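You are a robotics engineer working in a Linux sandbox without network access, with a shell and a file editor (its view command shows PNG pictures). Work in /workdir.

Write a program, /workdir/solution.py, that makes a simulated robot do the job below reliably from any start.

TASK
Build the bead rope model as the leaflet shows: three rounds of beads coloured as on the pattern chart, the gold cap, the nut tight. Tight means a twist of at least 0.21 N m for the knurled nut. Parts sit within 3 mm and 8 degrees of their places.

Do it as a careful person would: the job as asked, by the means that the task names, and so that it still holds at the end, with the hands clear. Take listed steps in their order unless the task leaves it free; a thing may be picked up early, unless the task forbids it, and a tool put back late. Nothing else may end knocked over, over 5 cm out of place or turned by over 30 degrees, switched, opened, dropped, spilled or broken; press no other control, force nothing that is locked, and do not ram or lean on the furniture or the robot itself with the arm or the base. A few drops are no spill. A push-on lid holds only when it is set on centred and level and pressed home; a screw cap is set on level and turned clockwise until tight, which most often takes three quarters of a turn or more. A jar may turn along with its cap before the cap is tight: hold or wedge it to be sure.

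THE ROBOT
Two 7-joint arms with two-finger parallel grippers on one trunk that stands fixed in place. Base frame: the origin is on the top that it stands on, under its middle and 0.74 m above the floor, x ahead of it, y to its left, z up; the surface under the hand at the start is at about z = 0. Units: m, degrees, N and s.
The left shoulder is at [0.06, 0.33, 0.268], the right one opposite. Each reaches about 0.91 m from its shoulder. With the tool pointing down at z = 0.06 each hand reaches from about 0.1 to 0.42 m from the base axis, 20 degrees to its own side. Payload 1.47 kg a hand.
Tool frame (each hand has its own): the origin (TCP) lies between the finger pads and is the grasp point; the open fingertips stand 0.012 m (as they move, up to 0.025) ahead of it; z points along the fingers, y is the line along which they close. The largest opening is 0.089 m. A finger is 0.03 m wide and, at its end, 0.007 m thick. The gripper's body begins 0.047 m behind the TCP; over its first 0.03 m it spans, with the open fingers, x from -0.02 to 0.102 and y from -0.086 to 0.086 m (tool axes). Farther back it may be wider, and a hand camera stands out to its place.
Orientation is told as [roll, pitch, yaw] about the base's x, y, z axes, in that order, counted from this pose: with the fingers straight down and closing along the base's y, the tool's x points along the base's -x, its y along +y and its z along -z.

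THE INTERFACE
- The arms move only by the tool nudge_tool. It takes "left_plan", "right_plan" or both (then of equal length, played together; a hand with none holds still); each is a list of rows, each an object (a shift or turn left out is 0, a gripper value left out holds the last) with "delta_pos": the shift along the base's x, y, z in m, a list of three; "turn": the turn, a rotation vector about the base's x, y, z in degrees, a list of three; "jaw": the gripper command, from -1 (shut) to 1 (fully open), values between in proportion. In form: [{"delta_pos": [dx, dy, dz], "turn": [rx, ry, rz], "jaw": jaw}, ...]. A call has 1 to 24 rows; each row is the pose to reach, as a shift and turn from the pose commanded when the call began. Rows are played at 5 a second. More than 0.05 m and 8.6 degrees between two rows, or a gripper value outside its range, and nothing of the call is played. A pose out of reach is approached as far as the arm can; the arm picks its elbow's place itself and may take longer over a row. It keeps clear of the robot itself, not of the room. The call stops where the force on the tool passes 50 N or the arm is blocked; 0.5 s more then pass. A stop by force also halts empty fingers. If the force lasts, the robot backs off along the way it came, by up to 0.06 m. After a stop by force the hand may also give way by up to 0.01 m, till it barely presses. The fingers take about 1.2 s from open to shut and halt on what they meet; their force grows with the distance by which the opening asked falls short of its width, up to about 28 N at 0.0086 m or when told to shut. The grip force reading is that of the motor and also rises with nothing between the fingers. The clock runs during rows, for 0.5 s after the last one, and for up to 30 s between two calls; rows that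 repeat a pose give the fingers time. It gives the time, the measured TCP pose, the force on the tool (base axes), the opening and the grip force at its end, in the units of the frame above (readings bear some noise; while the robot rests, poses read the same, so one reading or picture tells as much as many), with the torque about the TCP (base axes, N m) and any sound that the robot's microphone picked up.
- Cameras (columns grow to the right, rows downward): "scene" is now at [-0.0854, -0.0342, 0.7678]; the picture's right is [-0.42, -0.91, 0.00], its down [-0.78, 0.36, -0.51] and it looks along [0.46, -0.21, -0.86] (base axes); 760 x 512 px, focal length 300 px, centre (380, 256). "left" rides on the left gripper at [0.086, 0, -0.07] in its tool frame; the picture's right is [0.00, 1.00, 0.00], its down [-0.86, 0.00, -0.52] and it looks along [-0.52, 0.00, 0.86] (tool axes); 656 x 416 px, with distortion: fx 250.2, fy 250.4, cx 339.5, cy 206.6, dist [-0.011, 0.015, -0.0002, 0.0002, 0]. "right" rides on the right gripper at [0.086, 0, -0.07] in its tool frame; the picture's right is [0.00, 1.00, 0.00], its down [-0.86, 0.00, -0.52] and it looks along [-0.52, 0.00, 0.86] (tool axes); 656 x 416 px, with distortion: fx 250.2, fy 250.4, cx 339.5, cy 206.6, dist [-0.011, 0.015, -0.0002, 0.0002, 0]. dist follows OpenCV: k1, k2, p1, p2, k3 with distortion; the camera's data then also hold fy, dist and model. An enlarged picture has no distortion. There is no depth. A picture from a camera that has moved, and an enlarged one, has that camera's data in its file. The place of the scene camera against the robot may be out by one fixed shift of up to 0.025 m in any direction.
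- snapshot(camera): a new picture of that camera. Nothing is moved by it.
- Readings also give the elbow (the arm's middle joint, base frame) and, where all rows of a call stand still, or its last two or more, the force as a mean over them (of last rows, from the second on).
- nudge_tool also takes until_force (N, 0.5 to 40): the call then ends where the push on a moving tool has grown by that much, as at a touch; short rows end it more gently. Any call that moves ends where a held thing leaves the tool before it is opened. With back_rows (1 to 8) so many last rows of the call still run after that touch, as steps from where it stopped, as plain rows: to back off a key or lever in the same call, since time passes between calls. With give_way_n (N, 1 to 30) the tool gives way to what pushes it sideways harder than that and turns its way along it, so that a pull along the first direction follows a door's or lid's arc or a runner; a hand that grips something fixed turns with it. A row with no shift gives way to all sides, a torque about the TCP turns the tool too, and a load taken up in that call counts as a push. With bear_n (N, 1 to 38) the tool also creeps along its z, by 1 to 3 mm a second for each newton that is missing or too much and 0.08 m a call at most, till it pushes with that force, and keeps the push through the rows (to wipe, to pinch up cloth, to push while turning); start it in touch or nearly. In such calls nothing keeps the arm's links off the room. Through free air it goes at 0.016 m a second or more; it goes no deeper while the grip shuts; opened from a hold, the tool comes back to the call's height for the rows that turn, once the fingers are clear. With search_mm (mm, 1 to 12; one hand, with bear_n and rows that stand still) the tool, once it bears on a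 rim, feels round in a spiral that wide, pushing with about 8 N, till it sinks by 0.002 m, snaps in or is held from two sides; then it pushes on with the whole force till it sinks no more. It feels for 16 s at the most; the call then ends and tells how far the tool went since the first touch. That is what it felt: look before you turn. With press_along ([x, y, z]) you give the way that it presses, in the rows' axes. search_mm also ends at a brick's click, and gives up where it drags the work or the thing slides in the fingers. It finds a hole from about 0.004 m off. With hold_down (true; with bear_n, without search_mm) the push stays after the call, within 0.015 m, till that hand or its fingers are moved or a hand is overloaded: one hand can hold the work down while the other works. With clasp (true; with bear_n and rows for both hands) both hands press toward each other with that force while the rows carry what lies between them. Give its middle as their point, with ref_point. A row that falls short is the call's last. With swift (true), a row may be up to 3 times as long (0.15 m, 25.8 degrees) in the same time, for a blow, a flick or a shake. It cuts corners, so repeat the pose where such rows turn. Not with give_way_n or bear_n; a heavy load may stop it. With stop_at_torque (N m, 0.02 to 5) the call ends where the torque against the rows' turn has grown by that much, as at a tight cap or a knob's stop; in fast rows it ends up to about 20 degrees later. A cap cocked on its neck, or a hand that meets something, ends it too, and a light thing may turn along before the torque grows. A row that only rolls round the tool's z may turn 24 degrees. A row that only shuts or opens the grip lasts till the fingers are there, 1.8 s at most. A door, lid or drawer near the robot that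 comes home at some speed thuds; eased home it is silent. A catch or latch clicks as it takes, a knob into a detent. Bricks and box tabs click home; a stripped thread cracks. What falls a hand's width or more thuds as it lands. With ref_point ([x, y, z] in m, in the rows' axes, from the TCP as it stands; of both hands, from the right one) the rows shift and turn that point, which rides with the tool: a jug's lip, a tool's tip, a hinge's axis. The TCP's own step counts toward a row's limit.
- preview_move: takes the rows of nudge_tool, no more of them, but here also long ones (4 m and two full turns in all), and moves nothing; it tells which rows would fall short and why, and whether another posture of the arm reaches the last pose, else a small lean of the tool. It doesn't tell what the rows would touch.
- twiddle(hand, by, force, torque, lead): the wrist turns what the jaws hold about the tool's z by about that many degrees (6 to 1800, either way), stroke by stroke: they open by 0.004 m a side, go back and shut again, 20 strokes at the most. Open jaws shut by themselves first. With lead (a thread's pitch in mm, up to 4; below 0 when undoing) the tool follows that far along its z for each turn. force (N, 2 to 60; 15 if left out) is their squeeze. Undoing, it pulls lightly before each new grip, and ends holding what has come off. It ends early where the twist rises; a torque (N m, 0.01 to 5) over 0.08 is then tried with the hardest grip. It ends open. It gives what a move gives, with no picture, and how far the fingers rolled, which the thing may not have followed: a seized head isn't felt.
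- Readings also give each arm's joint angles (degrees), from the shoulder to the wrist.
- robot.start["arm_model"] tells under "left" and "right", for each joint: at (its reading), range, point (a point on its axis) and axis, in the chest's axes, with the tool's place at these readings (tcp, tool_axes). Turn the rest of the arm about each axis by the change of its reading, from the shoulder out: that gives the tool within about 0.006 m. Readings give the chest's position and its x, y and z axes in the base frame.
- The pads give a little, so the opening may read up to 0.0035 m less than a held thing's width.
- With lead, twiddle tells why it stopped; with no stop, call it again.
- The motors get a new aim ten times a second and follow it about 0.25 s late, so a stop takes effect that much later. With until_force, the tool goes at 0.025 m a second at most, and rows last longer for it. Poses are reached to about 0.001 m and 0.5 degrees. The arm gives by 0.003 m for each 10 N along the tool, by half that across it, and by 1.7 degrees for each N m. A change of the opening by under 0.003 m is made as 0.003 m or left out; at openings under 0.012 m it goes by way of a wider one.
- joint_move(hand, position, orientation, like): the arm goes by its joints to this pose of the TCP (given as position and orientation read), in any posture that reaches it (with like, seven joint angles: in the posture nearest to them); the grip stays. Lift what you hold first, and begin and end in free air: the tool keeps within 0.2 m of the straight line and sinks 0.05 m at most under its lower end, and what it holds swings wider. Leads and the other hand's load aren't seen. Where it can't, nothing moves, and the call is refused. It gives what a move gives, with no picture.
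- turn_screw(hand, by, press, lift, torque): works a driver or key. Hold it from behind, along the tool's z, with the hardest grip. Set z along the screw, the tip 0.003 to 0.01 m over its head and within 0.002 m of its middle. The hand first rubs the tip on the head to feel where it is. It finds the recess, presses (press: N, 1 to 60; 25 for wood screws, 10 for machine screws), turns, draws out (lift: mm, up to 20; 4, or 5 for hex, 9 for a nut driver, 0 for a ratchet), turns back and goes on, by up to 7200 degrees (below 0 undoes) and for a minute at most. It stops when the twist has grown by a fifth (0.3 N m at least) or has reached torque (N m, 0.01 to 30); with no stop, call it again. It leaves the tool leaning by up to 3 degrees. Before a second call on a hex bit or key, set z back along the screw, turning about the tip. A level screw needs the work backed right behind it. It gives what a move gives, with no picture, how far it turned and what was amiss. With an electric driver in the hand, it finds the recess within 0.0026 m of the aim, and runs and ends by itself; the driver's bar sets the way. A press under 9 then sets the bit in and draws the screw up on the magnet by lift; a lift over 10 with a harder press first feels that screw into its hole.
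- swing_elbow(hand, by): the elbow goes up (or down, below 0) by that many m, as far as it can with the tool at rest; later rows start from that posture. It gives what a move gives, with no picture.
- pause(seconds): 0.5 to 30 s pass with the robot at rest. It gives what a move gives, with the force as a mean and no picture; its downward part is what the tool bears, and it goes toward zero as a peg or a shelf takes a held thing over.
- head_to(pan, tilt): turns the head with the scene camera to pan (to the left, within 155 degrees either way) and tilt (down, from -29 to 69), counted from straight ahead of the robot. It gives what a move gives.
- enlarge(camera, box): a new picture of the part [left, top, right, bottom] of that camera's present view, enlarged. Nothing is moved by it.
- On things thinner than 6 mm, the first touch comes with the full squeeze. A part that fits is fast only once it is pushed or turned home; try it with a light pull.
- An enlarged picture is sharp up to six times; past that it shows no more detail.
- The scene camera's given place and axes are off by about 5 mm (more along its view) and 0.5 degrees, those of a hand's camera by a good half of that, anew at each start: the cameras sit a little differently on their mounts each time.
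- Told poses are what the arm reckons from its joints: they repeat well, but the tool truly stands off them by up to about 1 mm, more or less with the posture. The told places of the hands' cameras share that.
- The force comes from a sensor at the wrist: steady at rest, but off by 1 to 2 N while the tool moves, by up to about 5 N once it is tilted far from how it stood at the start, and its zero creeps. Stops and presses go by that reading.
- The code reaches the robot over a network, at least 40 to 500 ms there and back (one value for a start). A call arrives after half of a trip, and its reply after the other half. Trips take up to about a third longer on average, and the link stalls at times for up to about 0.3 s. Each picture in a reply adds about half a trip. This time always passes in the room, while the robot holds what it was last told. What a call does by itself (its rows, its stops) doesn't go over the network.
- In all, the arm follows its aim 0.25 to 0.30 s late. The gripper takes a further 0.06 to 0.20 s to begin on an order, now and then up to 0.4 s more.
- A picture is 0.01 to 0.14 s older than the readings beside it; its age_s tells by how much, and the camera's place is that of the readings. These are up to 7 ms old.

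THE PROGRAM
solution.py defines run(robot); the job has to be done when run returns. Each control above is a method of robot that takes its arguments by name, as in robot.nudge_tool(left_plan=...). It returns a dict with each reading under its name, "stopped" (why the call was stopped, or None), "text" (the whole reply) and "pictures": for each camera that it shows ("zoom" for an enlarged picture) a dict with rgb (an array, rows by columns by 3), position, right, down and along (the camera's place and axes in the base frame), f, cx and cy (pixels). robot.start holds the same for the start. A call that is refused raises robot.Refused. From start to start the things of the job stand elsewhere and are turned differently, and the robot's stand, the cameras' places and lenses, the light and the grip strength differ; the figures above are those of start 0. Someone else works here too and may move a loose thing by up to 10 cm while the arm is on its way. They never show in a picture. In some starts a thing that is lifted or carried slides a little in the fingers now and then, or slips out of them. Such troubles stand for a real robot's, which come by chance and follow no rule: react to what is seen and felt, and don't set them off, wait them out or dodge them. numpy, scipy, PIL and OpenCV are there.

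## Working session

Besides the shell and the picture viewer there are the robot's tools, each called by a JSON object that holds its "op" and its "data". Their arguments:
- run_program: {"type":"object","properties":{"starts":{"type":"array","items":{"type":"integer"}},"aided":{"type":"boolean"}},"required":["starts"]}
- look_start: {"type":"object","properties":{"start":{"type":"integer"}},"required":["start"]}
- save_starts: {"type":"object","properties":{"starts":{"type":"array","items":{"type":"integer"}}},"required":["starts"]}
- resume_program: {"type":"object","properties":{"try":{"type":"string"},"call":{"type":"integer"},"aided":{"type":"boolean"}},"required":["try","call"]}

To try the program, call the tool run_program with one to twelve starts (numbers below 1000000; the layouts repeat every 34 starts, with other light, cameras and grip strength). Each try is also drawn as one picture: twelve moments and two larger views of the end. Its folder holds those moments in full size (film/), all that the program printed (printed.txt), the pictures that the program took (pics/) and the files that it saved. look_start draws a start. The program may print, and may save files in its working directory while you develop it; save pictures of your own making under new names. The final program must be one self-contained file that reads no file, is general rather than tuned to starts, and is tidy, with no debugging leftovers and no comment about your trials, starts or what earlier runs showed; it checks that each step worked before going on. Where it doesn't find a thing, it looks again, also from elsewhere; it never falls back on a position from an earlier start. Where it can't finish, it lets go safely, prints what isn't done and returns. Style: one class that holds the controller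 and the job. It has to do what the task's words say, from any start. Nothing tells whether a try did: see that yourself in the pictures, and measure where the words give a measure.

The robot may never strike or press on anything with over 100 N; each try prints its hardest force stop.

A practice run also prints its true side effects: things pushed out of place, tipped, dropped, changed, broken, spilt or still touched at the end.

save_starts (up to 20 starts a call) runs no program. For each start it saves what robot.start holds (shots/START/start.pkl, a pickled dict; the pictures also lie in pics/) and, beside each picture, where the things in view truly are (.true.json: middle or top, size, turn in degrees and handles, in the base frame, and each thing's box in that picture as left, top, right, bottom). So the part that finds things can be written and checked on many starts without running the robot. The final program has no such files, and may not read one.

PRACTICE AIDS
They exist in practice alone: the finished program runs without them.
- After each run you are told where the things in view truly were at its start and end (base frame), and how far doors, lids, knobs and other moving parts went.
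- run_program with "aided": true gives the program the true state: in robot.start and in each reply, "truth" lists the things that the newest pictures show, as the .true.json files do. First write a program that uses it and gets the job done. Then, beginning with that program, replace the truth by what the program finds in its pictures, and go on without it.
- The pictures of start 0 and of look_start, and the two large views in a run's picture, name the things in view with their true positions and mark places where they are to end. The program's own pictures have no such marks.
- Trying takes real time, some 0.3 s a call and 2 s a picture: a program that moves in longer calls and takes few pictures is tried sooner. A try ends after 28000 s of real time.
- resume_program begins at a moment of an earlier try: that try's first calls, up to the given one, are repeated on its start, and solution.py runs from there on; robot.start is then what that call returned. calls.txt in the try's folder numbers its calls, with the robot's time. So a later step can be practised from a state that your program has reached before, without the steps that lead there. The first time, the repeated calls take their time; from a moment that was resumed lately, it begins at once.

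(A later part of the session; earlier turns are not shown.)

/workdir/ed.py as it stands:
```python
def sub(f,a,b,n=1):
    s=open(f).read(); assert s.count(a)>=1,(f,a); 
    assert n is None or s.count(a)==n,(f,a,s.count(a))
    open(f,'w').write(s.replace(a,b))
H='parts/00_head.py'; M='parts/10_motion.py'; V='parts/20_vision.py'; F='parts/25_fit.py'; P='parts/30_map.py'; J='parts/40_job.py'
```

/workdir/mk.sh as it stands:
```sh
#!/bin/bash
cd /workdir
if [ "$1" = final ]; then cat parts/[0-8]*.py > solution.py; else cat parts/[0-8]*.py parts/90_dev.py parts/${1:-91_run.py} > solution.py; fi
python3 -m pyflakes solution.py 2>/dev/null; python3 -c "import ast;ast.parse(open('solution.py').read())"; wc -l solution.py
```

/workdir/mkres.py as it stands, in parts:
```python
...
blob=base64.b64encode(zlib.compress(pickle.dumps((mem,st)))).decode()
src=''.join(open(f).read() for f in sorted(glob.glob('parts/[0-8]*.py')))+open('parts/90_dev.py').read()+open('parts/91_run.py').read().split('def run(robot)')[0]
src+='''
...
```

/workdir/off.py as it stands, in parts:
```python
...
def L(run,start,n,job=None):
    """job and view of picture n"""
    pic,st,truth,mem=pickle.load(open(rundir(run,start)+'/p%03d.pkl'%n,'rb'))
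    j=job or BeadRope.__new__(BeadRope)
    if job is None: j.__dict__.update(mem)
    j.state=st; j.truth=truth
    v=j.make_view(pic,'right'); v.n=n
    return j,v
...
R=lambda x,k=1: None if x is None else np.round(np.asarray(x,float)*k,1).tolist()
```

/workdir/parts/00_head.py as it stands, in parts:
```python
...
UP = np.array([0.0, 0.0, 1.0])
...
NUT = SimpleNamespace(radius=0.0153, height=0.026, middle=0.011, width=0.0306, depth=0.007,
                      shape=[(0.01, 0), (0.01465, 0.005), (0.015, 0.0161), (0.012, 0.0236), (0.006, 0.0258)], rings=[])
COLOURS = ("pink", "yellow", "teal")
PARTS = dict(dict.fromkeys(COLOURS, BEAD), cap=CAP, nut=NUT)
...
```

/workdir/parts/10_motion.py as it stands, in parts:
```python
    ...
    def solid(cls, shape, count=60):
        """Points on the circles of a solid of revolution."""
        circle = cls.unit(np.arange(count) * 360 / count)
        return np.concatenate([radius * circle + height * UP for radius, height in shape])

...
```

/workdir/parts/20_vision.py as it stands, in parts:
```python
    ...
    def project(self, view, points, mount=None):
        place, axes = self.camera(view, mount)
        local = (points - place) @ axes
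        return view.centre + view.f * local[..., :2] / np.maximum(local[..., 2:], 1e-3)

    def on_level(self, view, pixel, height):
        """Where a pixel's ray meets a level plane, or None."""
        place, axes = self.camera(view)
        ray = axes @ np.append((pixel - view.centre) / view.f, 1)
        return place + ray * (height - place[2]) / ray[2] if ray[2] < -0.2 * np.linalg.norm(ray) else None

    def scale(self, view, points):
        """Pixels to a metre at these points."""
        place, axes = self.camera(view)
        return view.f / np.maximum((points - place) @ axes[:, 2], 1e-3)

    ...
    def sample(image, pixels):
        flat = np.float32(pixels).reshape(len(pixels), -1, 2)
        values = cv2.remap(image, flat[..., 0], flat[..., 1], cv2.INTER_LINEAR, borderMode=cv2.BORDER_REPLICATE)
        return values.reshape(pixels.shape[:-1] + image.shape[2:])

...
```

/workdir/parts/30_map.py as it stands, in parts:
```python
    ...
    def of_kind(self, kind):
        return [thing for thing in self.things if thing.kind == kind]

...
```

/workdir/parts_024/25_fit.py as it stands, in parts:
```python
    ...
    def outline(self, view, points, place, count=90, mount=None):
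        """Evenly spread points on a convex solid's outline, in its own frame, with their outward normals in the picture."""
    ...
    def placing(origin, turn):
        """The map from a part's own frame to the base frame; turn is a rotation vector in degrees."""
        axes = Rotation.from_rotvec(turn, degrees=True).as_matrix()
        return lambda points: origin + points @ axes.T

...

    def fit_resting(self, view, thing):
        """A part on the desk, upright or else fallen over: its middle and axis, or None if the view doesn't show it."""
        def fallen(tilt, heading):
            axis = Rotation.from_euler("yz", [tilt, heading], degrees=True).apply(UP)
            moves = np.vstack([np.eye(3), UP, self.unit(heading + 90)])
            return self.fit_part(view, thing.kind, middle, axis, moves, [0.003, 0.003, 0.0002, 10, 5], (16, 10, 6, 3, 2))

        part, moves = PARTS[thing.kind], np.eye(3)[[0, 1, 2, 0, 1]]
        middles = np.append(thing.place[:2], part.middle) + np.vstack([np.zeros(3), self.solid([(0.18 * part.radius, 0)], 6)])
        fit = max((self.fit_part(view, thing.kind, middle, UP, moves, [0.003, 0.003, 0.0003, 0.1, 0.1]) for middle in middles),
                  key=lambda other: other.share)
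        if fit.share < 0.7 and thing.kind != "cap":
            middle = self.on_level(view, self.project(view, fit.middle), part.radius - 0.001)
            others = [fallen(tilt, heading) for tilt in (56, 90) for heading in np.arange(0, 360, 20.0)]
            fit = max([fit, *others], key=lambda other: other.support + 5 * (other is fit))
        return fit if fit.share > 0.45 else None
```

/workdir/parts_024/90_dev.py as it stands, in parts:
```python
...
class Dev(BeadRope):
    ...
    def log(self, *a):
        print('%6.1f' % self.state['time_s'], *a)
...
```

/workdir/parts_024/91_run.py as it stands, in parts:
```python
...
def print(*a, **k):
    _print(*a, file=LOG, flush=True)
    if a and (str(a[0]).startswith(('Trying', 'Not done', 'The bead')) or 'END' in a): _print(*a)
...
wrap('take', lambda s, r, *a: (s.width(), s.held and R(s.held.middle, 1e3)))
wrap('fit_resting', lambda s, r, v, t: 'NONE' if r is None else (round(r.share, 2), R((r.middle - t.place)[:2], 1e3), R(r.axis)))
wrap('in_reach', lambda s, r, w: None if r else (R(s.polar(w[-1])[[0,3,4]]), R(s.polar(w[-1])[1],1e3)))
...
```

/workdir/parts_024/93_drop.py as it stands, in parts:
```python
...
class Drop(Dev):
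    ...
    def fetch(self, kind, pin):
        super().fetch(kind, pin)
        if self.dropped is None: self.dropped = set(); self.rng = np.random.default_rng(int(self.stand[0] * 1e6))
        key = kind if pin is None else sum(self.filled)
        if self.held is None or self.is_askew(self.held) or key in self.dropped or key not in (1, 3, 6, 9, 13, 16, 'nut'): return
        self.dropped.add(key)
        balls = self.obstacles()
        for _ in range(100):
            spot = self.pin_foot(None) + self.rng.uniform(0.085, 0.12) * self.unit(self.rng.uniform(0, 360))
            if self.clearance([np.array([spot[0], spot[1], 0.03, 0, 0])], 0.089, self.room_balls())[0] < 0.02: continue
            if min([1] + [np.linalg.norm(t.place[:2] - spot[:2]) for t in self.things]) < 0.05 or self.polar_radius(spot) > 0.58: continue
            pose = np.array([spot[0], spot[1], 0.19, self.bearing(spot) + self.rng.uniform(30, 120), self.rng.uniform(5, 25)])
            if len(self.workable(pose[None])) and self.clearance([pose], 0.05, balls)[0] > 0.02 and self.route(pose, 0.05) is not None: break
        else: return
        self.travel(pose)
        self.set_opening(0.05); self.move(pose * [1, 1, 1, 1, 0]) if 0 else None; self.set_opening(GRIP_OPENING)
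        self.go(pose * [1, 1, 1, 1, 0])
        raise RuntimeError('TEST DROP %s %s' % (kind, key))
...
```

```bash
cd /workdir; cp -r parts parts_030; python3 - <<'EOF'
from ed import *
sub(F,'''    def fit_resting(self, view, thing):
        """A part on the desk, upright or else fallen over: its middle and axis, or None if the view doesn't show it."""
''','''    def fit_nut(self, view, thing):
        """The dark nut on the desk, or None. Its shadow misleads single edges, so its whole outline is slid over the view."""
        def match(tilt, heading, guess, reach):
            turn = Rotation.from_euler("yz", [tilt, heading], degrees=True)
            body = turn.apply(self.solid(NUT.shape, 48) - NUT.middle * UP)
            middle = self.on_level(view, self.project(view, guess), -body[:, 2].min())
            points, normals = self.outline(view, body, self.placing(middle, np.zeros(3)), 60)
            middles = middle + np.array(list(product(*[np.arange(-reach, reach, 0.0003)] * 2, [0])))
            pixels = self.project(view, middles[:, None] + points)
            inner, outer = (self.sample(shade, pixels + step * blur * normals) for step in (-1.5, 1.5))
            scores = np.sqrt(np.minimum(np.abs(outer - inner), 0.15)).mean(1) - NUT_RESTS[tilt]
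            return SimpleNamespace(middle=middles[scores.argmax()], axis=turn.apply(UP), score=scores.max())

        blur = 0.0002 * self.scale(view, thing.place)
        shade = cv2.GaussianBlur(np.log(view.hsv[..., 2] + 0.05), (0, 0), blur)
        upright = match(0, 0, thing.place, 0.011)
        fit = max((match(tilt, heading, upright.middle, 0.004) for tilt in NUT_RESTS for heading in range(0, 360, 10)),
                  key=lambda other: other.score)
        return fit if fit.score > 0.28 else None

    def fit_resting(self, view, thing):
        """A part on the desk, upright or else fallen over: its middle and axis, or None if the view doesn't show it."""
''')
sub(F,'''        part, moves = PARTS[thing.kind], np.eye(3)[[0, 1, 2, 0, 1]]
''','''        if thing.kind == "nut":
            return self.fit_nut(view, thing)
        part, moves = PARTS[thing.kind], np.eye(3)[[0, 1, 2, 0, 1]]
''')
sub(H,'''COLOURS = (''','''# The tilts at which the nut can rest, each with how much better than upright its outline has to match.
NUT_RESTS = {0: 0.0, 47: 0.013, 90: 0.018, 130: 0.023}
COLOURS = (''')
for f in ('parts/91_run.py','parts/93_drop.py'):
    sub(f,"(round(r.share, 2), R((r.middle - t.place)","(round(float(getattr(r, 'share', 0) or r.score), 2), R((r.middle - t.place)")
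EOF
cat > t42.py <<'EOF'
from off import *
from t38 import keys
for k in keys:
    j,v=L(*k); th=j.of_kind('nut')[0]; t0=time.time()
    r=j.fit_resting(v,th)
    print(k,R(r.middle,1e3),R(np.degrees(np.arccos(r.axis[2]))),R(np.degrees(np.arctan2(r.axis[1],r.axis[0]))),round(float(r.score),3),round(time.time()-t0,1))
EOF
python3 t42.py
```

```text
(21, 10, 146) [516.0, -398.1, 11.0] 0.0 0.0 0.376 0.3
(21, 12, 143) [431.3, -321.9, 11.0] 0.0 0.0 0.351 0.3
(21, 14, 138) [375.4, -400.1, 11.0] 0.0 0.0 0.36 0.3
(21, 15, 144) [560.6, -272.4, 11.0] 0.0 0.0 0.372 0.3
(21, 16, 132) [407.6, -462.9, 11.0] 0.0 0.0 0.359 0.3
(21, 18, 150) [404.1, -424.2, 11.0] 0.0 0.0 0.374 0.3
(24, 13, 209) [570.4, -364.9, 11.0] 0.0 0.0 0.374 0.3
(24, 13, 213) [418.2, -82.9, 14.8] 47.0 150.0 0.332 0.3
(24, 13, 216) [416.5, -83.6, 14.8] 47.0 60.0 0.347 0.3
(24, 13, 219) [418.3, -83.4, 14.8] 47.0 140.0 0.349 0.3
(24, 13, 222) [418.0, -83.2, 14.8] 47.0 140.0 0.335 0.3
(24, 13, 225) [288.9, 58.5, 14.8] 47.0 130.0 0.363 0.3
(24, 13, 228) [289.2, 57.8, 14.8] 47.0 120.0 0.369 0.3
(24, 13, 237) [289.5, 58.0, 15.0] 90.0 160.0 0.357 0.3
(24, 13, 240) [288.9, 58.4, 14.8] 47.0 130.0 0.365 0.3
(24, 13, 243) [288.2, 58.5, 14.8] 47.0 140.0 0.369 0.3
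(24, 13, 246) [289.4, 58.2, 14.8] 47.0 130.0 0.364 0.3
(24, 13, 249) [289.1, 58.7, 14.8] 47.0 130.0 0.352 0.3
(24, 13, 252) [286.4, 58.6, 14.8] 47.0 100.0 0.354 0.3
(24, 13, 255) [286.1, 58.4, 14.8] 47.0 100.0 0.354 0.3
(24, 13, 258) [287.7, 57.6, 14.8] 47.0 120.0 0.37 0.3
(24, 13, 261) [285.9, 58.3, 14.8] 47.0 100.0 0.367 0.3
(24, 13, 264) [286.6, 58.0, 14.8] 47.0 100.0 0.356 0.3
(24, 13, 267) [286.0, 58.3, 14.8] 47.0 100.0 0.351 0.3
(24, 13, 270) [286.4, 58.3, 14.8] 47.0 100.0 0.347 0.3
(24, 13, 273) [286.0, 58.4, 14.8] 47.0 100.0 0.365 0.3
(24, 13, 276) [287.0, 58.3, 14.8] 47.0 100.0 0.366 0.3
(24, 13, 279) [287.2, 59.4, 14.8] 47.0 100.0 0.363 0.3
(24, 13, 282) [286.4, 58.3, 14.8] 47.0 100.0 0.363 0.3
(24, 13, 285) [286.2, 58.2, 14.8] 47.0 100.0 0.338 0.3
(24, 3, 212) [608.6, -321.3, 11.0] 0.0 0.0 0.372 0.3
(26, 10, 182) [515.5, -398.0, 11.0] 0.0 0.0 0.376 0.3
(26, 11, 142) [508.4, -402.7, 11.0] 0.0 0.0 0.374 0.3
(26, 13, 146) [570.4, -364.6, 11.0] 0.0 0.0 0.371 0.3
(26, 18, 150) [403.8, -424.6, 11.0] 0.0 0.0 0.373 0.3
(26, 19, 135) [603.6, -500.2, 11.0] 0.0 0.0 0.378 0.3
(26, 3, 142) [608.2, -321.3, 11.0] 0.0 0.0 0.373 0.3
(26, 7, 147) [714.8, -607.5, 11.0] 0.0 0.0 0.371 0.3
(29, 34, 142) [663.0, -616.5, 11.0] 0.0 0.0 0.375 0.3
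(29, 34, 145) [662.8, -616.9, 11.0] 0.0 0.0 0.373 0.3
(29, 34, 149) [504.0, -513.9, 11.0] 0.0 0.0 0.371 0.3
(29, 35, 145) [421.4, -375.2, 11.0] 0.0 0.0 0.364 0.3
(29, 35, 149) [470.0, -460.0, 11.0] 0.0 0.0 0.369 0.3
(29, 36, 132) [478.7, -382.5, 11.0] 0.0 0.0 0.374 0.3
(29, 38, 137) [210.4, -304.1, 11.0] 0.0 0.0 0.371 0.3
(29, 38, 140) [211.2, -304.1, 11.0] 0.0 0.0 0.373 0.3
(29, 38, 143) [211.0, -303.6, 11.0] 0.0 0.0 0.381 0.3
(29, 38, 146) [210.9, -304.2, 11.0] 0.0 0.0 0.368 0.3
(29, 38, 149) [211.5, -303.9, 11.0] 0.0 0.0 0.375 0.3
(29, 38, 152) [497.9, -445.9, 11.0] 0.0 0.0 0.374 0.3
(29, 39, 144) [691.7, -384.5, 11.0] 0.0 0.0 0.369 0.3
(29, 40, 146) [586.8, -612.1, 11.0] 0.0 0.0 0.363 0.3
(29, 42, 151) [612.4, -346.6, 11.0] 0.0 0.0 0.375 0.3
(29, 42, 154) [612.9, -346.9, 11.0] 0.0 0.0 0.368 0.3
(29, 42, 157) [612.5, -346.1, 11.0] 0.0 0.0 0.376 0.3
(29, 43, 141) [678.3, -361.1, 11.0] 0.0 0.0 0.378 0.3
(29, 46, 135) [430.3, -321.3, 11.0] 0.0 0.0 0.356 0.3
(29, 51, 141) [661.5, -246.4, 11.0] 0.0 0.0 0.371 0.3
(29, 51, 144) [661.1, -246.4, 11.0] 0.0 0.0 0.375 0.3
(29, 51, 147) [660.4, -246.7, 11.0] 0.0 0.0 0.374 0.3
(29, 51, 150) [660.9, -247.4, 11.0] 0.0 0.0 0.372 0.3
(29, 51, 153) [661.3, -246.4, 11.0] 0.0 0.0 0.361 0.3
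(29, 51, 164) [661.2, -247.5, 11.0] 0.0 0.0 0.37 0.3
(29, 51, 167) [662.2, -245.8, 11.0] 0.0 0.0 0.374 0.3
(29, 51, 172) [661.2, -245.5, 11.0] 0.0 0.0 0.372 0.3
```

```bash
cd /workdir; sed -i "s/key not in (1, 3, 6, 9, 13, 16, 'nut')/key not in (3, 13, 'nut')/" parts/93_drop.py; ./mk.sh 93_drop.py
```

```text
1701 solution.py
```

{"op": "run_program", "data": {"starts": [37,41,44,45,47,48,49,50,52,53], "aided": true}}

```text
start 37: the program ran to its end; ended at 1383 s after 1248 calls; force stops 0; side effects: none; picture: runs/030_start37/film.png
truly, at the start (base frame, m): pin stand middle [0.391, -0.193, 0.068], turned -130.0 degrees; pink model bead middle [0.536, -0.608, 0.011], turned 179.0 degrees; yellow model bead middle [0.344, -0.311, 0.011], turned -127.0 degrees; teal model bead middle [0.467, -0.464, 0.011], turned -17.0 degrees; pink model bead middle [0.214, -0.154, 0.011], turned 135.0 degrees; yellow model bead middle [0.168, -0.223, 0.011], turned 157.0 degrees; teal model bead middle [0.497, -0.293, 0.011], turned -131.0 degrees; teal model bead middle [0.384, -0.572, 0.011], turned 64.0 degrees; pink model bead middle [0.647, -0.491, 0.011], turned -167.0 degrees; yellow model bead middle [0.435, -0.321, 0.011], turned -172.0 degrees; teal model bead middle [0.193, -0.339, 0.011], turned 119.0 degrees; pink model bead middle [0.271, -0.098, 0.011], turned 20.0 degrees; yellow model bead middle [0.477, -0.382, 0.011], turned -143.0 degrees; yellow model bead middle [0.396, -0.432, 0.011], turned 160.0 degrees; teal model bead middle [0.206, 0.024, 0.011], turned -131.0 degrees; pink model bead middle [0.555, -0.453, 0.011], turned 66.0 degrees
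truly, at the end (base frame, m): pin stand middle [0.391, -0.193, 0.068], turned -130.0 degrees; pink model bead middle [0.412, -0.168, 0.081], turned -153.0 degrees; yellow model bead middle [0.358, -0.187, 0.037], turned -81.0 degrees; teal model bead middle [0.381, -0.162, 0.059], turned 41.0 degrees; pink model bead middle [0.359, -0.188, 0.059], turned 128.0 degrees; yellow model bead middle [0.379, -0.162, 0.081], turned 132.0 degrees; teal model bead middle [0.413, -0.169, 0.037], turned -107.0 degrees; teal model bead middle [0.359, -0.187, 0.081], turned 144.0 degrees; pink model bead middle [0.369, -0.218, 0.081], turned -56.0 degrees; yellow model bead middle [0.402, -0.224, 0.081], turned -166.0 degrees; teal model bead middle [0.423, -0.199, 0.081], turned 138.0 degrees; pink model bead middle [0.381, -0.162, 0.037], turned 1.0 degrees; yellow model bead middle [0.423, -0.2, 0.037], turned -92.0 degrees; yellow model bead middle [0.412, -0.168, 0.059], turned -153.0 degrees; teal model bead middle [0.403, -0.224, 0.059], turned -158.0 degrees; pink model bead middle [0.424, -0.199, 0.059], turned 115.0 degrees
Trying again: TEST DROP yellow 3
Trying again: TEST DROP pink 13
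Trying again: TEST DROP nut nut
Not done: the nut on the rod, the nut tight
1383.3 END 647 s real, calls 1248 [3, 3, 3, 3, 3, 3] True False False []

start 41: the program ran to its end; ended at 1357 s after 1003 calls; force stops 0; side effects: none; picture: runs/030_start41/film.png
truly, at the start (base frame, m): pin stand middle [0.459, -0.252, 0.068], turned -46.0 degrees; pink model bead middle [0.442, -0.48, 0.011], turned -101.0 degrees; yellow model bead middle [0.69, -0.467, 0.011], turned -159.0 degrees; teal model bead middle [0.557, -0.414, 0.011], turned 154.0 degrees; pink model bead middle [0.53, -0.174, 0.011], turned -41.0 degrees; yellow model bead middle [0.244, 0.093, 0.011], turned 116.0 degrees; teal model bead middle [0.651, -0.396, 0.011], turned -69.0 degrees; teal model bead middle [0.491, -0.403, 0.011], turned 73.0 degrees; pink model bead middle [0.592, -0.202, 0.011], turned 81.0 degrees; yellow model bead middle [0.273, 0.031, 0.011], turned 110.0 degrees; teal model bead middle [0.374, -0.189, 0.011], turned -60.0 degrees; pink model bead middle [0.222, -0.295, 0.011], turned 112.0 degrees; yellow model bead middle [0.287, -0.225, 0.011], turned 108.0 degrees; yellow model bead middle [0.53, -0.346, 0.011], turned -51.0 degrees; teal model bead middle [0.356, -0.354, 0.011], turned -127.0 degrees; pink model bead middle [0.579, -0.299, 0.011], turned 108.0 degrees
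truly, at the end (base frame, m): pin stand middle [0.459, -0.252, 0.068], turned -46.0 degrees; pink model bead middle [0.49, -0.245, 0.059], turned -64.0 degrees; yellow model bead middle [0.449, -0.284, 0.059], turned -131.0 degrees; teal model bead middle [0.481, -0.276, 0.059], turned -152.0 degrees; pink model bead middle [0.468, -0.22, 0.081], turned -54.0 degrees; yellow model bead middle [0.436, -0.228, 0.081], turned 65.0 degrees; teal model bead middle [0.49, -0.245, 0.081], turned -51.0 degrees; teal model bead middle [0.468, -0.22, 0.037], turned 91.0 degrees; pink model bead middle [0.436, -0.228, 0.037], turned 93.0 degrees; yellow model bead middle [0.482, -0.276, 0.081], turned 72.0 degrees; teal model bead middle [0.435, -0.228, 0.059], turned -61.0 degrees; pink model bead middle [0.449, -0.284, 0.081], turned 118.0 degrees; yellow model bead middle [0.427, -0.26, 0.037], turned 95.0 degrees; yellow model bead middle [0.49, -0.244, 0.037], turned -94.0 degrees; teal model bead middle [0.449, -0.284, 0.037], turned -77.0 degrees; pink model bead middle [0.481, -0.276, 0.037], turned 124.0 degrees
Trying again: TEST DROP yellow 3
Trying again: a part slipped out of the fingers
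Trying again: a part slipped out of the fingers
Not done: the nut on the rod, the nut tight
1356.6 END 560 s real, calls 1003 [3, 3, 3, 3, 3, 3] True False False []

start 44: the program ran to its end; ended at 1549 s after 986 calls; force stops 0; side effects: none; picture: runs/030_start44/film.png
truly, at the start (base frame, m): pin stand middle [0.388, -0.226, 0.068], turned -44.0 degrees; pink model bead middle [0.514, -0.651, 0.011], turned 92.0 degrees; yellow model bead middle [0.552, -0.225, 0.011], turned 70.0 degrees; teal model bead middle [0.772, -0.509, 0.011], turned 159.0 degrees; pink model bead middle [0.307, -0.008, 0.011], turned -21.0 degrees; yellow model bead middle [0.429, -0.077, 0.011], turned 117.0 degrees; teal model bead middle [0.429, -0.439, 0.011], turned -166.0 degrees; teal model bead middle [0.529, -0.477, 0.011], turned -124.0 degrees; pink model bead middle [0.453, -0.36, 0.011], turned 37.0 degrees; teal model bead middle [0.197, -0.059, 0.011], turned 82.0 degrees; pink model bead middle [0.3, -0.37, 0.011], turned -86.0 degrees; yellow model bead middle [0.541, -0.582, 0.011], turned -169.0 degrees; yellow model bead middle [0.287, -0.303, 0.011], turned -17.0 degrees; teal model bead middle [0.234, 0.038, 0.011], turned -85.0 degrees; pink model bead middle [0.373, -0.606, 0.011], turned -85.0 degrees; yellow model bead middle [0.133, -0.239, 0.011], turned 132.0 degrees
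truly, at the end (base frame, m): pin stand middle [0.388, -0.226, 0.068], turned -44.0 degrees; pink model bead middle [0.395, -0.195, 0.081], turned 162.0 degrees; yellow model bead middle [0.381, -0.258, 0.059], turned -34.0 degrees; teal model bead middle [0.357, -0.236, 0.081], turned -2.0 degrees; pink model bead middle [0.357, -0.236, 0.059], turned -59.0 degrees; yellow model bead middle [0.42, -0.217, 0.037], turned -144.0 degrees; teal model bead middle [0.396, -0.194, 0.037], turned -127.0 degrees; teal model bead middle [0.364, -0.204, 0.059], turned -75.0 degrees; pink model bead middle [0.412, -0.249, 0.037], turned 70.0 degrees; yellow model bead middle [0.363, -0.204, 0.081], turned -158.0 degrees; pink model bead middle [0.365, -0.204, 0.037], turned -36.0 degrees; yellow model bead middle [0.395, -0.195, 0.059], turned -108.0 degrees; yellow model bead middle [0.357, -0.236, 0.037], turned -10.0 degrees; teal model bead middle [0.412, -0.249, 0.059], turned -120.0 degrees; yellow model bead middle [0.411, -0.249, 0.081], turned 111.0 degrees; teal model bead middle [0.419, -0.218, 0.081], turned 10.0 degrees
Trying again: TEST DROP yellow 3
Trying again: TEST DROP pink 13
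Trying again: TEST DROP nut nut
The bead rope model is built and its nut is tight.
1548.8 END 849 s real, calls 986 [3, 3, 3, 3, 3, 3] True True True [17.0, 27.0, 38.0, 42.0]

start 45: the program ran to its end; ended at 1450 s after 980 calls; force stops 0; side effects: none; picture: runs/030_start45/film.png
truly, at the start (base frame, m): pin stand middle [0.481, -0.252, 0.068], turned -135.0 degrees; pink model bead middle [0.263, -0.23, 0.011], turned 96.0 degrees; yellow model bead middle [0.414, -0.398, 0.011], turned -11.0 degrees; teal model bead middle [0.653, -0.498, 0.011], turned -52.0 degrees; pink model bead middle [0.321, -0.201, 0.011], turned -26.0 degrees; yellow model bead middle [0.216, -0.077, 0.011], turned 55.0 degrees; teal model bead middle [0.276, -0.444, 0.011], turned 23.0 degrees; teal model bead middle [0.227, -0.164, 0.011], turned -18.0 degrees; pink model bead middle [0.336, -0.416, 0.011], turned 81.0 degrees; yellow model bead middle [0.153, -0.046, 0.011], turned 173.0 degrees; teal model bead middle [0.155, -0.127, 0.011], turned -81.0 degrees; pink model bead middle [0.202, -0.356, 0.011], turned -140.0 degrees; yellow model bead middle [0.614, -0.194, 0.011], turned -114.0 degrees; yellow model bead middle [0.361, -0.3, 0.011], turned -8.0 degrees; teal model bead middle [0.219, 0.019, 0.011], turned -81.0 degrees; pink model bead middle [0.492, -0.511, 0.011], turned 119.0 degrees
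truly, at the end (base frame, m): pin stand middle [0.481, -0.252, 0.068], turned -135.0 degrees; pink model bead middle [0.458, -0.275, 0.059], turned 102.0 degrees; yellow model bead middle [0.512, -0.26, 0.081], turned 153.0 degrees; teal model bead middle [0.458, -0.276, 0.081], turned -4.0 degrees; pink model bead middle [0.513, -0.26, 0.037], turned -48.0 degrees; yellow model bead middle [0.504, -0.228, 0.037], turned 17.0 degrees; teal model bead middle [0.512, -0.261, 0.059], turned 77.0 degrees; teal model bead middle [0.49, -0.284, 0.037], turned -49.0 degrees; pink model bead middle [0.449, -0.244, 0.037], turned 129.0 degrees; yellow model bead middle [0.473, -0.221, 0.059], turned 83.0 degrees; teal model bead middle [0.449, -0.243, 0.059], turned -129.0 degrees; yellow model bead middle [0.49, -0.283, 0.059], turned -97.0 degrees; yellow model bead middle [0.458, -0.275, 0.037], turned 18.0 degrees; teal model bead middle [0.504, -0.23, 0.081], turned -162.0 degrees; pink model bead middle [0.504, -0.228, 0.059], turned 157.0 degrees; yellow model bead middle [0.449, -0.243, 0.081], turned -166.0 degrees
Trying again: TEST DROP yellow 3
Trying again: TEST DROP pink 13
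Trying again: TEST DROP nut nut
The bead rope model is built and its nut is tight.
1450.0 END 856 s real, calls 980 [3, 3, 3, 3, 3, 3] True True True [17.0, 20.0, 30.0, 45.0, 11.0, 17.0, 14.0, 27.0]

start 47: the program ran to its end; ended at 1391 s after 929 calls; force stops 0; side effects: none; picture: runs/030_start47/film.png
truly, at the start (base frame, m): pin stand middle [0.358, -0.162, 0.068], turned 35.0 degrees; pink model bead middle [0.406, -0.327, 0.011], turned 111.0 degrees; yellow model bead middle [0.208, -0.268, 0.011], turned 36.0 degrees; teal model bead middle [0.508, -0.334, 0.011], turned 19.0 degrees; pink model bead middle [0.152, 0.009, 0.011], turned -56.0 degrees; yellow model bead middle [0.099, -0.156, 0.011], turned -45.0 degrees; teal model bead middle [0.618, -0.408, 0.011], turned -112.0 degrees; teal model bead middle [0.5, -0.405, 0.011], turned -53.0 degrees; pink model bead middle [0.561, -0.179, 0.011], turned -26.0 degrees; yellow model bead middle [0.384, -0.012, 0.011], turned 7.0 degrees; teal model bead middle [0.179, -0.166, 0.011], turned 124.0 degrees; pink model bead middle [0.422, -0.446, 0.011], turned -3.0 degrees; yellow model bead middle [0.487, -0.206, 0.011], turned 37.0 degrees; yellow model bead middle [0.561, -0.5, 0.011], turned -154.0 degrees; teal model bead middle [0.252, 0.132, 0.011], turned -126.0 degrees; pink model bead middle [0.123, -0.099, 0.011], turned -102.0 degrees
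truly, at the end (base frame, m): pin stand middle [0.358, -0.162, 0.068], turned 35.0 degrees; pink model bead middle [0.387, -0.175, 0.037], turned 157.0 degrees; yellow model bead middle [0.327, -0.148, 0.081], turned 54.0 degrees; teal model bead middle [0.354, -0.128, 0.037], turned 55.0 degrees; pink model bead middle [0.354, -0.129, 0.081], turned -60.0 degrees; teal model bead middle [0.327, -0.148, 0.059], turned -52.0 degrees; teal model bead middle [0.361, -0.194, 0.037], turned -1.0 degrees; pink model bead middle [0.328, -0.148, 0.037], turned 2.0 degrees; yellow model bead middle [0.36, -0.196, 0.059], turned 59.0 degrees; teal model bead middle [0.384, -0.142, 0.081], turned 108.0 degrees; pink model bead middle [0.36, -0.193, 0.081], turned 48.0 degrees; yellow model bead middle [0.33, -0.181, 0.037], turned 54.0 degrees; yellow model bead middle [0.354, -0.128, 0.059], turned -108.0 degrees; teal model bead middle [0.33, -0.18, 0.081], turned -89.0 degrees; pink model bead middle [0.331, -0.18, 0.059], turned -9.0 degrees; gold end cap middle [0.357, -0.161, 0.109], turned -105.0 degrees
Trying again: TEST DROP yellow 3
Trying again: a part slipped out of the fingers
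Trying again: TEST DROP pink 13
Trying again: TEST DROP nut nut
The bead rope model is built and its nut is tight.
1391.0 END 783 s real, calls 929 [3, 3, 3, 3, 3, 3] True True True [15.0, 23.0, 10.0, 42.0, 19.0, 23.0, 32.0, 32.0]

start 48: the program ran to its end; ended at 1417 s after 980 calls; force stops 0; side effects: none; picture: runs/030_start48/film.png
truly, at the start (base frame, m): pin stand middle [0.479, -0.205, 0.068], turned -35.0 degrees; pink model bead middle [0.404, -0.335, 0.011], turned 32.0 degrees; yellow model bead middle [0.659, -0.607, 0.011], turned -66.0 degrees; teal model bead middle [0.581, -0.38, 0.011], turned 121.0 degrees; pink model bead middle [0.059, -0.112, 0.011], turned 176.0 degrees; yellow model bead middle [0.44, -0.036, 0.011], turned -58.0 degrees; teal model bead middle [0.724, -0.52, 0.011], turned -25.0 degrees; teal model bead middle [0.625, -0.251, 0.011], turned -3.0 degrees; pink model bead middle [0.332, -0.268, 0.011], turned 168.0 degrees; yellow model bead middle [0.139, -0.064, 0.011], turned 170.0 degrees; teal model bead middle [0.17, 0.003, 0.011], turned -162.0 degrees; pink model bead middle [0.239, -0.094, 0.011], turned 21.0 degrees; yellow model bead middle [0.27, -0.152, 0.011], turned 146.0 degrees; yellow model bead middle [0.54, -0.48, 0.011], turned -30.0 degrees; teal model bead middle [0.259, -0.328, 0.011], turned -37.0 degrees; pink model bead middle [0.467, -0.384, 0.011], turned 65.0 degrees
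truly, at the end (base frame, m): pin stand middle [0.479, -0.205, 0.068], turned -35.0 degrees; pink model bead middle [0.452, -0.186, 0.037], turned 73.0 degrees; yellow model bead middle [0.506, -0.224, 0.081], turned 77.0 degrees; teal model bead middle [0.477, -0.237, 0.037], turned 145.0 degrees; pink model bead middle [0.477, -0.238, 0.081], turned 102.0 degrees; yellow model bead middle [0.51, -0.191, 0.037], turned -38.0 degrees; teal model bead middle [0.453, -0.186, 0.059], turned 29.0 degrees; teal model bead middle [0.481, -0.173, 0.037], turned 32.0 degrees; pink model bead middle [0.45, -0.219, 0.059], turned 175.0 degrees; yellow model bead middle [0.477, -0.237, 0.059], turned -177.0 degrees; teal model bead middle [0.506, -0.223, 0.059], turned 167.0 degrees; pink model bead middle [0.51, -0.19, 0.059], turned -2.0 degrees; yellow model bead middle [0.452, -0.187, 0.081], turned -92.0 degrees; yellow model bead middle [0.482, -0.173, 0.059], turned 10.0 degrees; teal model bead middle [0.449, -0.219, 0.081], turned -26.0 degrees; pink model bead middle [0.482, -0.173, 0.081], turned -161.0 degrees
Trying again: TEST DROP yellow 3
Trying again: a part slipped out of the fingers
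Trying again: TEST DROP pink 13
Trying again: TEST DROP nut nut
The bead rope model is built and its nut is tight.
1416.7 END 855 s real, calls 980 [3, 3, 3, 3, 3, 3] True True True [16.0, 23.0, 29.0, 42.0, 25.0, 31.0]

start 49: the program ran to its end; ended at 1423 s after 930 calls; force stops 0; side effects: none; picture: runs/030_start49/film.png
truly, at the start (base frame, m): pin stand middle [0.485, -0.145, 0.068], turned -44.0 degrees; pink model bead middle [0.595, -0.501, 0.011], turned 122.0 degrees; yellow model bead middle [0.516, -0.453, 0.011], turned 165.0 degrees; teal model bead middle [0.636, -0.229, 0.011], turned 40.0 degrees; pink model bead middle [0.267, -0.1, 0.011], turned 133.0 degrees; yellow model bead middle [0.291, -0.155, 0.011], turned 63.0 degrees; teal model bead middle [0.516, -0.532, 0.011], turned 113.0 degrees; teal model bead middle [0.357, -0.116, 0.011], turned -65.0 degrees; pink model bead middle [0.464, -0.497, 0.011], turned 22.0 degrees; yellow model bead middle [0.057, -0.118, 0.011], turned 145.0 degrees; teal model bead middle [0.216, -0.007, 0.011], turned 70.0 degrees; pink model bead middle [0.272, 0.061, 0.011], turned -28.0 degrees; yellow model bead middle [0.513, -0.348, 0.011], turned 53.0 degrees; yellow model bead middle [0.327, -0.44, 0.011], turned -165.0 degrees; teal model bead middle [0.44, -0.252, 0.011], turned 20.0 degrees; pink model bead middle [0.357, -0.257, 0.011], turned -38.0 degrees
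truly, at the end (base frame, m): pin stand middle [0.485, -0.145, 0.068], turned -44.0 degrees; pink model bead middle [0.477, -0.176, 0.081], turned -118.0 degrees; yellow model bead middle [0.516, -0.135, 0.037], turned -141.0 degrees; teal model bead middle [0.509, -0.168, 0.059], turned 64.0 degrees; pink model bead middle [0.461, -0.121, 0.037], turned 96.0 degrees; yellow model bead middle [0.508, -0.167, 0.081], turned -46.0 degrees; teal model bead middle [0.516, -0.135, 0.081], turned 127.0 degrees; teal model bead middle [0.492, -0.112, 0.037], turned -70.0 degrees; pink model bead middle [0.516, -0.136, 0.059], turned 84.0 degrees; yellow model bead middle [0.477, -0.176, 0.059], turned 17.0 degrees; teal model bead middle [0.452, -0.153, 0.081], turned 27.0 degrees; pink model bead middle [0.453, -0.153, 0.059], turned -78.0 degrees; yellow model bead middle [0.454, -0.154, 0.037], turned 77.0 degrees; yellow model bead middle [0.492, -0.113, 0.059], turned -108.0 degrees; teal model bead middle [0.477, -0.176, 0.037], turned 62.0 degrees; pink model bead middle [0.508, -0.167, 0.037], turned -15.0 degrees
Trying again: TEST DROP yellow 3
Trying again: TEST DROP pink 13
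Trying again: TEST DROP nut nut
The bead rope model is built and its nut is tight.
1423.3 END 882 s real, calls 930 [3, 3, 3, 3, 3, 3] True True True [15.0, 24.0, 30.0, 40.0, 56.0]

start 50: the program ran to its end; ended at 1326 s after 835 calls; force stops 0; side effects: none; picture: runs/030_start50/film.png
truly, at the start (base frame, m): pin stand middle [0.534, -0.209, 0.068], turned 139.0 degrees; pink model bead middle [0.404, -0.358, 0.011], turned 106.0 degrees; yellow model bead middle [0.647, -0.477, 0.011], turned 130.0 degrees; teal model bead middle [0.598, -0.386, 0.011], turned -131.0 degrees; pink model bead middle [0.395, -0.109, 0.011], turned -126.0 degrees; yellow model bead middle [0.531, -0.407, 0.011], turned -123.0 degrees; teal model bead middle [0.778, -0.465, 0.011], turned -135.0 degrees; teal model bead middle [0.449, -0.064, 0.011], turned -151.0 degrees; pink model bead middle [0.577, -0.486, 0.011], turned -129.0 degrees; yellow model bead middle [0.283, -0.102, 0.011], turned -177.0 degrees; teal model bead middle [0.344, -0.226, 0.011], turned -115.0 degrees; pink model bead middle [0.411, -0.273, 0.011], turned 147.0 degrees; yellow model bead middle [0.339, -0.313, 0.011], turned 108.0 degrees; yellow model bead middle [0.657, -0.363, 0.011], turned 22.0 degrees; teal model bead middle [0.375, -0.057, 0.011], turned -115.0 degrees; pink model bead middle [0.272, -0.377, 0.011], turned 89.0 degrees
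truly, at the end (base frame, m): pin stand middle [0.534, -0.209, 0.068], turned 139.0 degrees; pink model bead middle [0.565, -0.198, 0.059], turned 125.0 degrees; yellow model bead middle [0.529, -0.241, 0.059], turned 178.0 degrees; teal model bead middle [0.541, -0.177, 0.037], turned -91.0 degrees; pink model bead middle [0.504, -0.22, 0.059], turned -157.0 degrees; yellow model bead middle [0.56, -0.23, 0.081], turned 117.0 degrees; teal model bead middle [0.566, -0.198, 0.081], turned -141.0 degrees; teal model bead middle [0.529, -0.241, 0.037], turned -164.0 degrees; pink model bead middle [0.529, -0.241, 0.081], turned -86.0 degrees; yellow model bead middle [0.541, -0.176, 0.059], turned 172.0 degrees; teal model bead middle [0.56, -0.231, 0.059], turned -97.0 degrees; pink model bead middle [0.559, -0.231, 0.037], turned 173.0 degrees; yellow model bead middle [0.565, -0.199, 0.037], turned 117.0 degrees; yellow model bead middle [0.504, -0.219, 0.037], turned 48.0 degrees; teal model bead middle [0.51, -0.188, 0.059], turned -123.0 degrees; pink model bead middle [0.541, -0.176, 0.081], turned 139.0 degrees
Trying again: TEST DROP yellow 3
Trying again: TEST DROP pink 13
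Trying again: TEST DROP nut nut
The bead rope model is built and its nut is tight.
1326.1 END 697 s real, calls 835 [3, 3, 3, 3, 3, 3] True True True [15.0, 22.0, 29.0, 46.0, 41.0]

start 52: the program ran to its end; ended at 1426 s after 1120 calls; force stops 0; side effects: none; picture: runs/030_start52/film.png
truly, at the start (base frame, m): pin stand middle [0.416, -0.228, 0.068], turned -138.0 degrees; pink model bead middle [0.658, -0.355, 0.011], turned -130.0 degrees; yellow model bead middle [0.615, -0.502, 0.011], turned 144.0 degrees; teal model bead middle [0.48, -0.406, 0.011], turned -33.0 degrees; pink model bead middle [0.269, -0.264, 0.011], turned -91.0 degrees; yellow model bead middle [0.252, 0.01, 0.011], turned -110.0 degrees; teal model bead middle [0.595, -0.606, 0.011], turned 166.0 degrees; teal model bead middle [0.35, -0.381, 0.011], turned -77.0 degrees; pink model bead middle [0.582, -0.333, 0.011], turned 94.0 degrees; yellow model bead middle [0.179, -0.055, 0.011], turned 42.0 degrees; teal model bead middle [0.533, -0.297, 0.011], turned 150.0 degrees; pink model bead middle [0.246, -0.183, 0.011], turned 72.0 degrees; yellow model bead middle [0.2, -0.306, 0.011], turned 48.0 degrees; yellow model bead middle [0.529, -0.181, 0.011], turned -15.0 degrees; teal model bead middle [0.089, -0.118, 0.011], turned 150.0 degrees; pink model bead middle [0.186, -0.114, 0.011], turned -41.0 degrees
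truly, at the end (base frame, m): pin stand middle [0.416, -0.228, 0.068], turned -138.0 degrees; pink model bead middle [0.44, -0.207, 0.059], turned -101.0 degrees; yellow model bead middle [0.409, -0.197, 0.059], turned -166.0 degrees; teal model bead middle [0.423, -0.26, 0.037], turned 5.0 degrees; pink model bead middle [0.446, -0.238, 0.037], turned -95.0 degrees; yellow model bead middle [0.446, -0.238, 0.081], turned 95.0 degrees; teal model bead middle [0.383, -0.219, 0.059], turned -137.0 degrees; teal model bead middle [0.408, -0.196, 0.037], turned -37.0 degrees; pink model bead middle [0.409, -0.196, 0.081], turned -24.0 degrees; yellow model bead middle [0.44, -0.206, 0.037], turned 17.0 degrees; teal model bead middle [0.448, -0.238, 0.059], turned 175.0 degrees; pink model bead middle [0.384, -0.219, 0.037], turned 56.0 degrees; yellow model bead middle [0.385, -0.218, 0.081], turned 49.0 degrees; yellow model bead middle [0.391, -0.25, 0.037], turned -26.0 degrees; teal model bead middle [0.391, -0.251, 0.081], turned 19.0 degrees; pink model bead middle [0.391, -0.25, 0.059], turned -106.0 degrees
Trying again: TEST DROP yellow 3
Trying again: TEST DROP pink 13
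Trying again: TEST DROP nut nut
Not done: the nut on the rod, the nut tight
1425.4 END 622 s real, calls 1120 [3, 3, 3, 3, 3, 3] True False False []

start 53: the program ran to its end; ended at 1233 s after 1082 calls; force stops 0; side effects: none; picture: runs/030_start53/film.png
truly, at the start (base frame, m): pin stand middle [0.404, -0.062, 0.068], turned -50.0 degrees; pink model bead middle [0.455, -0.17, 0.011], turned -97.0 degrees; yellow model bead middle [0.396, -0.546, 0.011], turned -66.0 degrees; teal model bead middle [0.535, -0.554, 0.011], turned 60.0 degrees; pink model bead middle [0.06, -0.23, 0.011], turned -49.0 degrees; yellow model bead middle [0.245, 0.0, 0.011], turned -128.0 degrees; teal model bead middle [0.304, -0.227, 0.011], turned -93.0 degrees; teal model bead middle [0.561, -0.303, 0.011], turned 114.0 degrees; pink model bead middle [0.478, -0.401, 0.011], turned -47.0 degrees; yellow model bead middle [0.255, -0.079, 0.011], turned 94.0 degrees; teal model bead middle [0.427, -0.319, 0.011], turned 163.0 degrees; pink model bead middle [0.138, -0.165, 0.011], turned -123.0 degrees; yellow model bead middle [0.482, -0.237, 0.011], turned -41.0 degrees; yellow model bead middle [0.27, -0.282, 0.011], turned 113.0 degrees; teal model bead middle [0.33, -0.161, 0.011], turned -146.0 degrees; pink model bead middle [0.575, -0.418, 0.011], turned 138.0 degrees
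truly, at the end (base frame, m): pin stand middle [0.404, -0.062, 0.068], turned -50.0 degrees; pink model bead middle [0.425, -0.086, 0.037], turned -82.0 degrees; yellow model bead middle [0.425, -0.087, 0.081], turned 19.0 degrees; teal model bead middle [0.372, -0.067, 0.081], turned 129.0 degrees; pink model bead middle [0.393, -0.092, 0.081], turned -94.0 degrees; yellow model bead middle [0.383, -0.036, 0.081], turned -11.0 degrees; teal model bead middle [0.414, -0.031, 0.037], turned -80.0 degrees; teal model bead middle [0.436, -0.055, 0.081], turned -147.0 degrees; pink model bead middle [0.382, -0.037, 0.037], turned 22.0 degrees; yellow model bead middle [0.371, -0.067, 0.037], turned 65.0 degrees; teal model bead middle [0.382, -0.037, 0.059], turned -158.0 degrees; yellow model bead middle [0.436, -0.056, 0.037], turned -16.0 degrees; yellow model bead middle [0.393, -0.092, 0.059], turned 70.0 degrees; teal model bead middle [0.392, -0.092, 0.037], turned -131.0 degrees; pink model bead middle [0.37, -0.068, 0.059], turned -160.0 degrees; teal model bead middle [0.426, -0.087, 0.059], turned -79.0 degrees
Trying again: TEST DROP yellow 3
Trying again: TEST DROP pink 13
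Trying again: TEST DROP nut nut
Not done: the nut on the rod, the nut tight
1232.7 END 559 s real, calls 1082 [3, 3, 3, 3, 3, 3] True False False []
```

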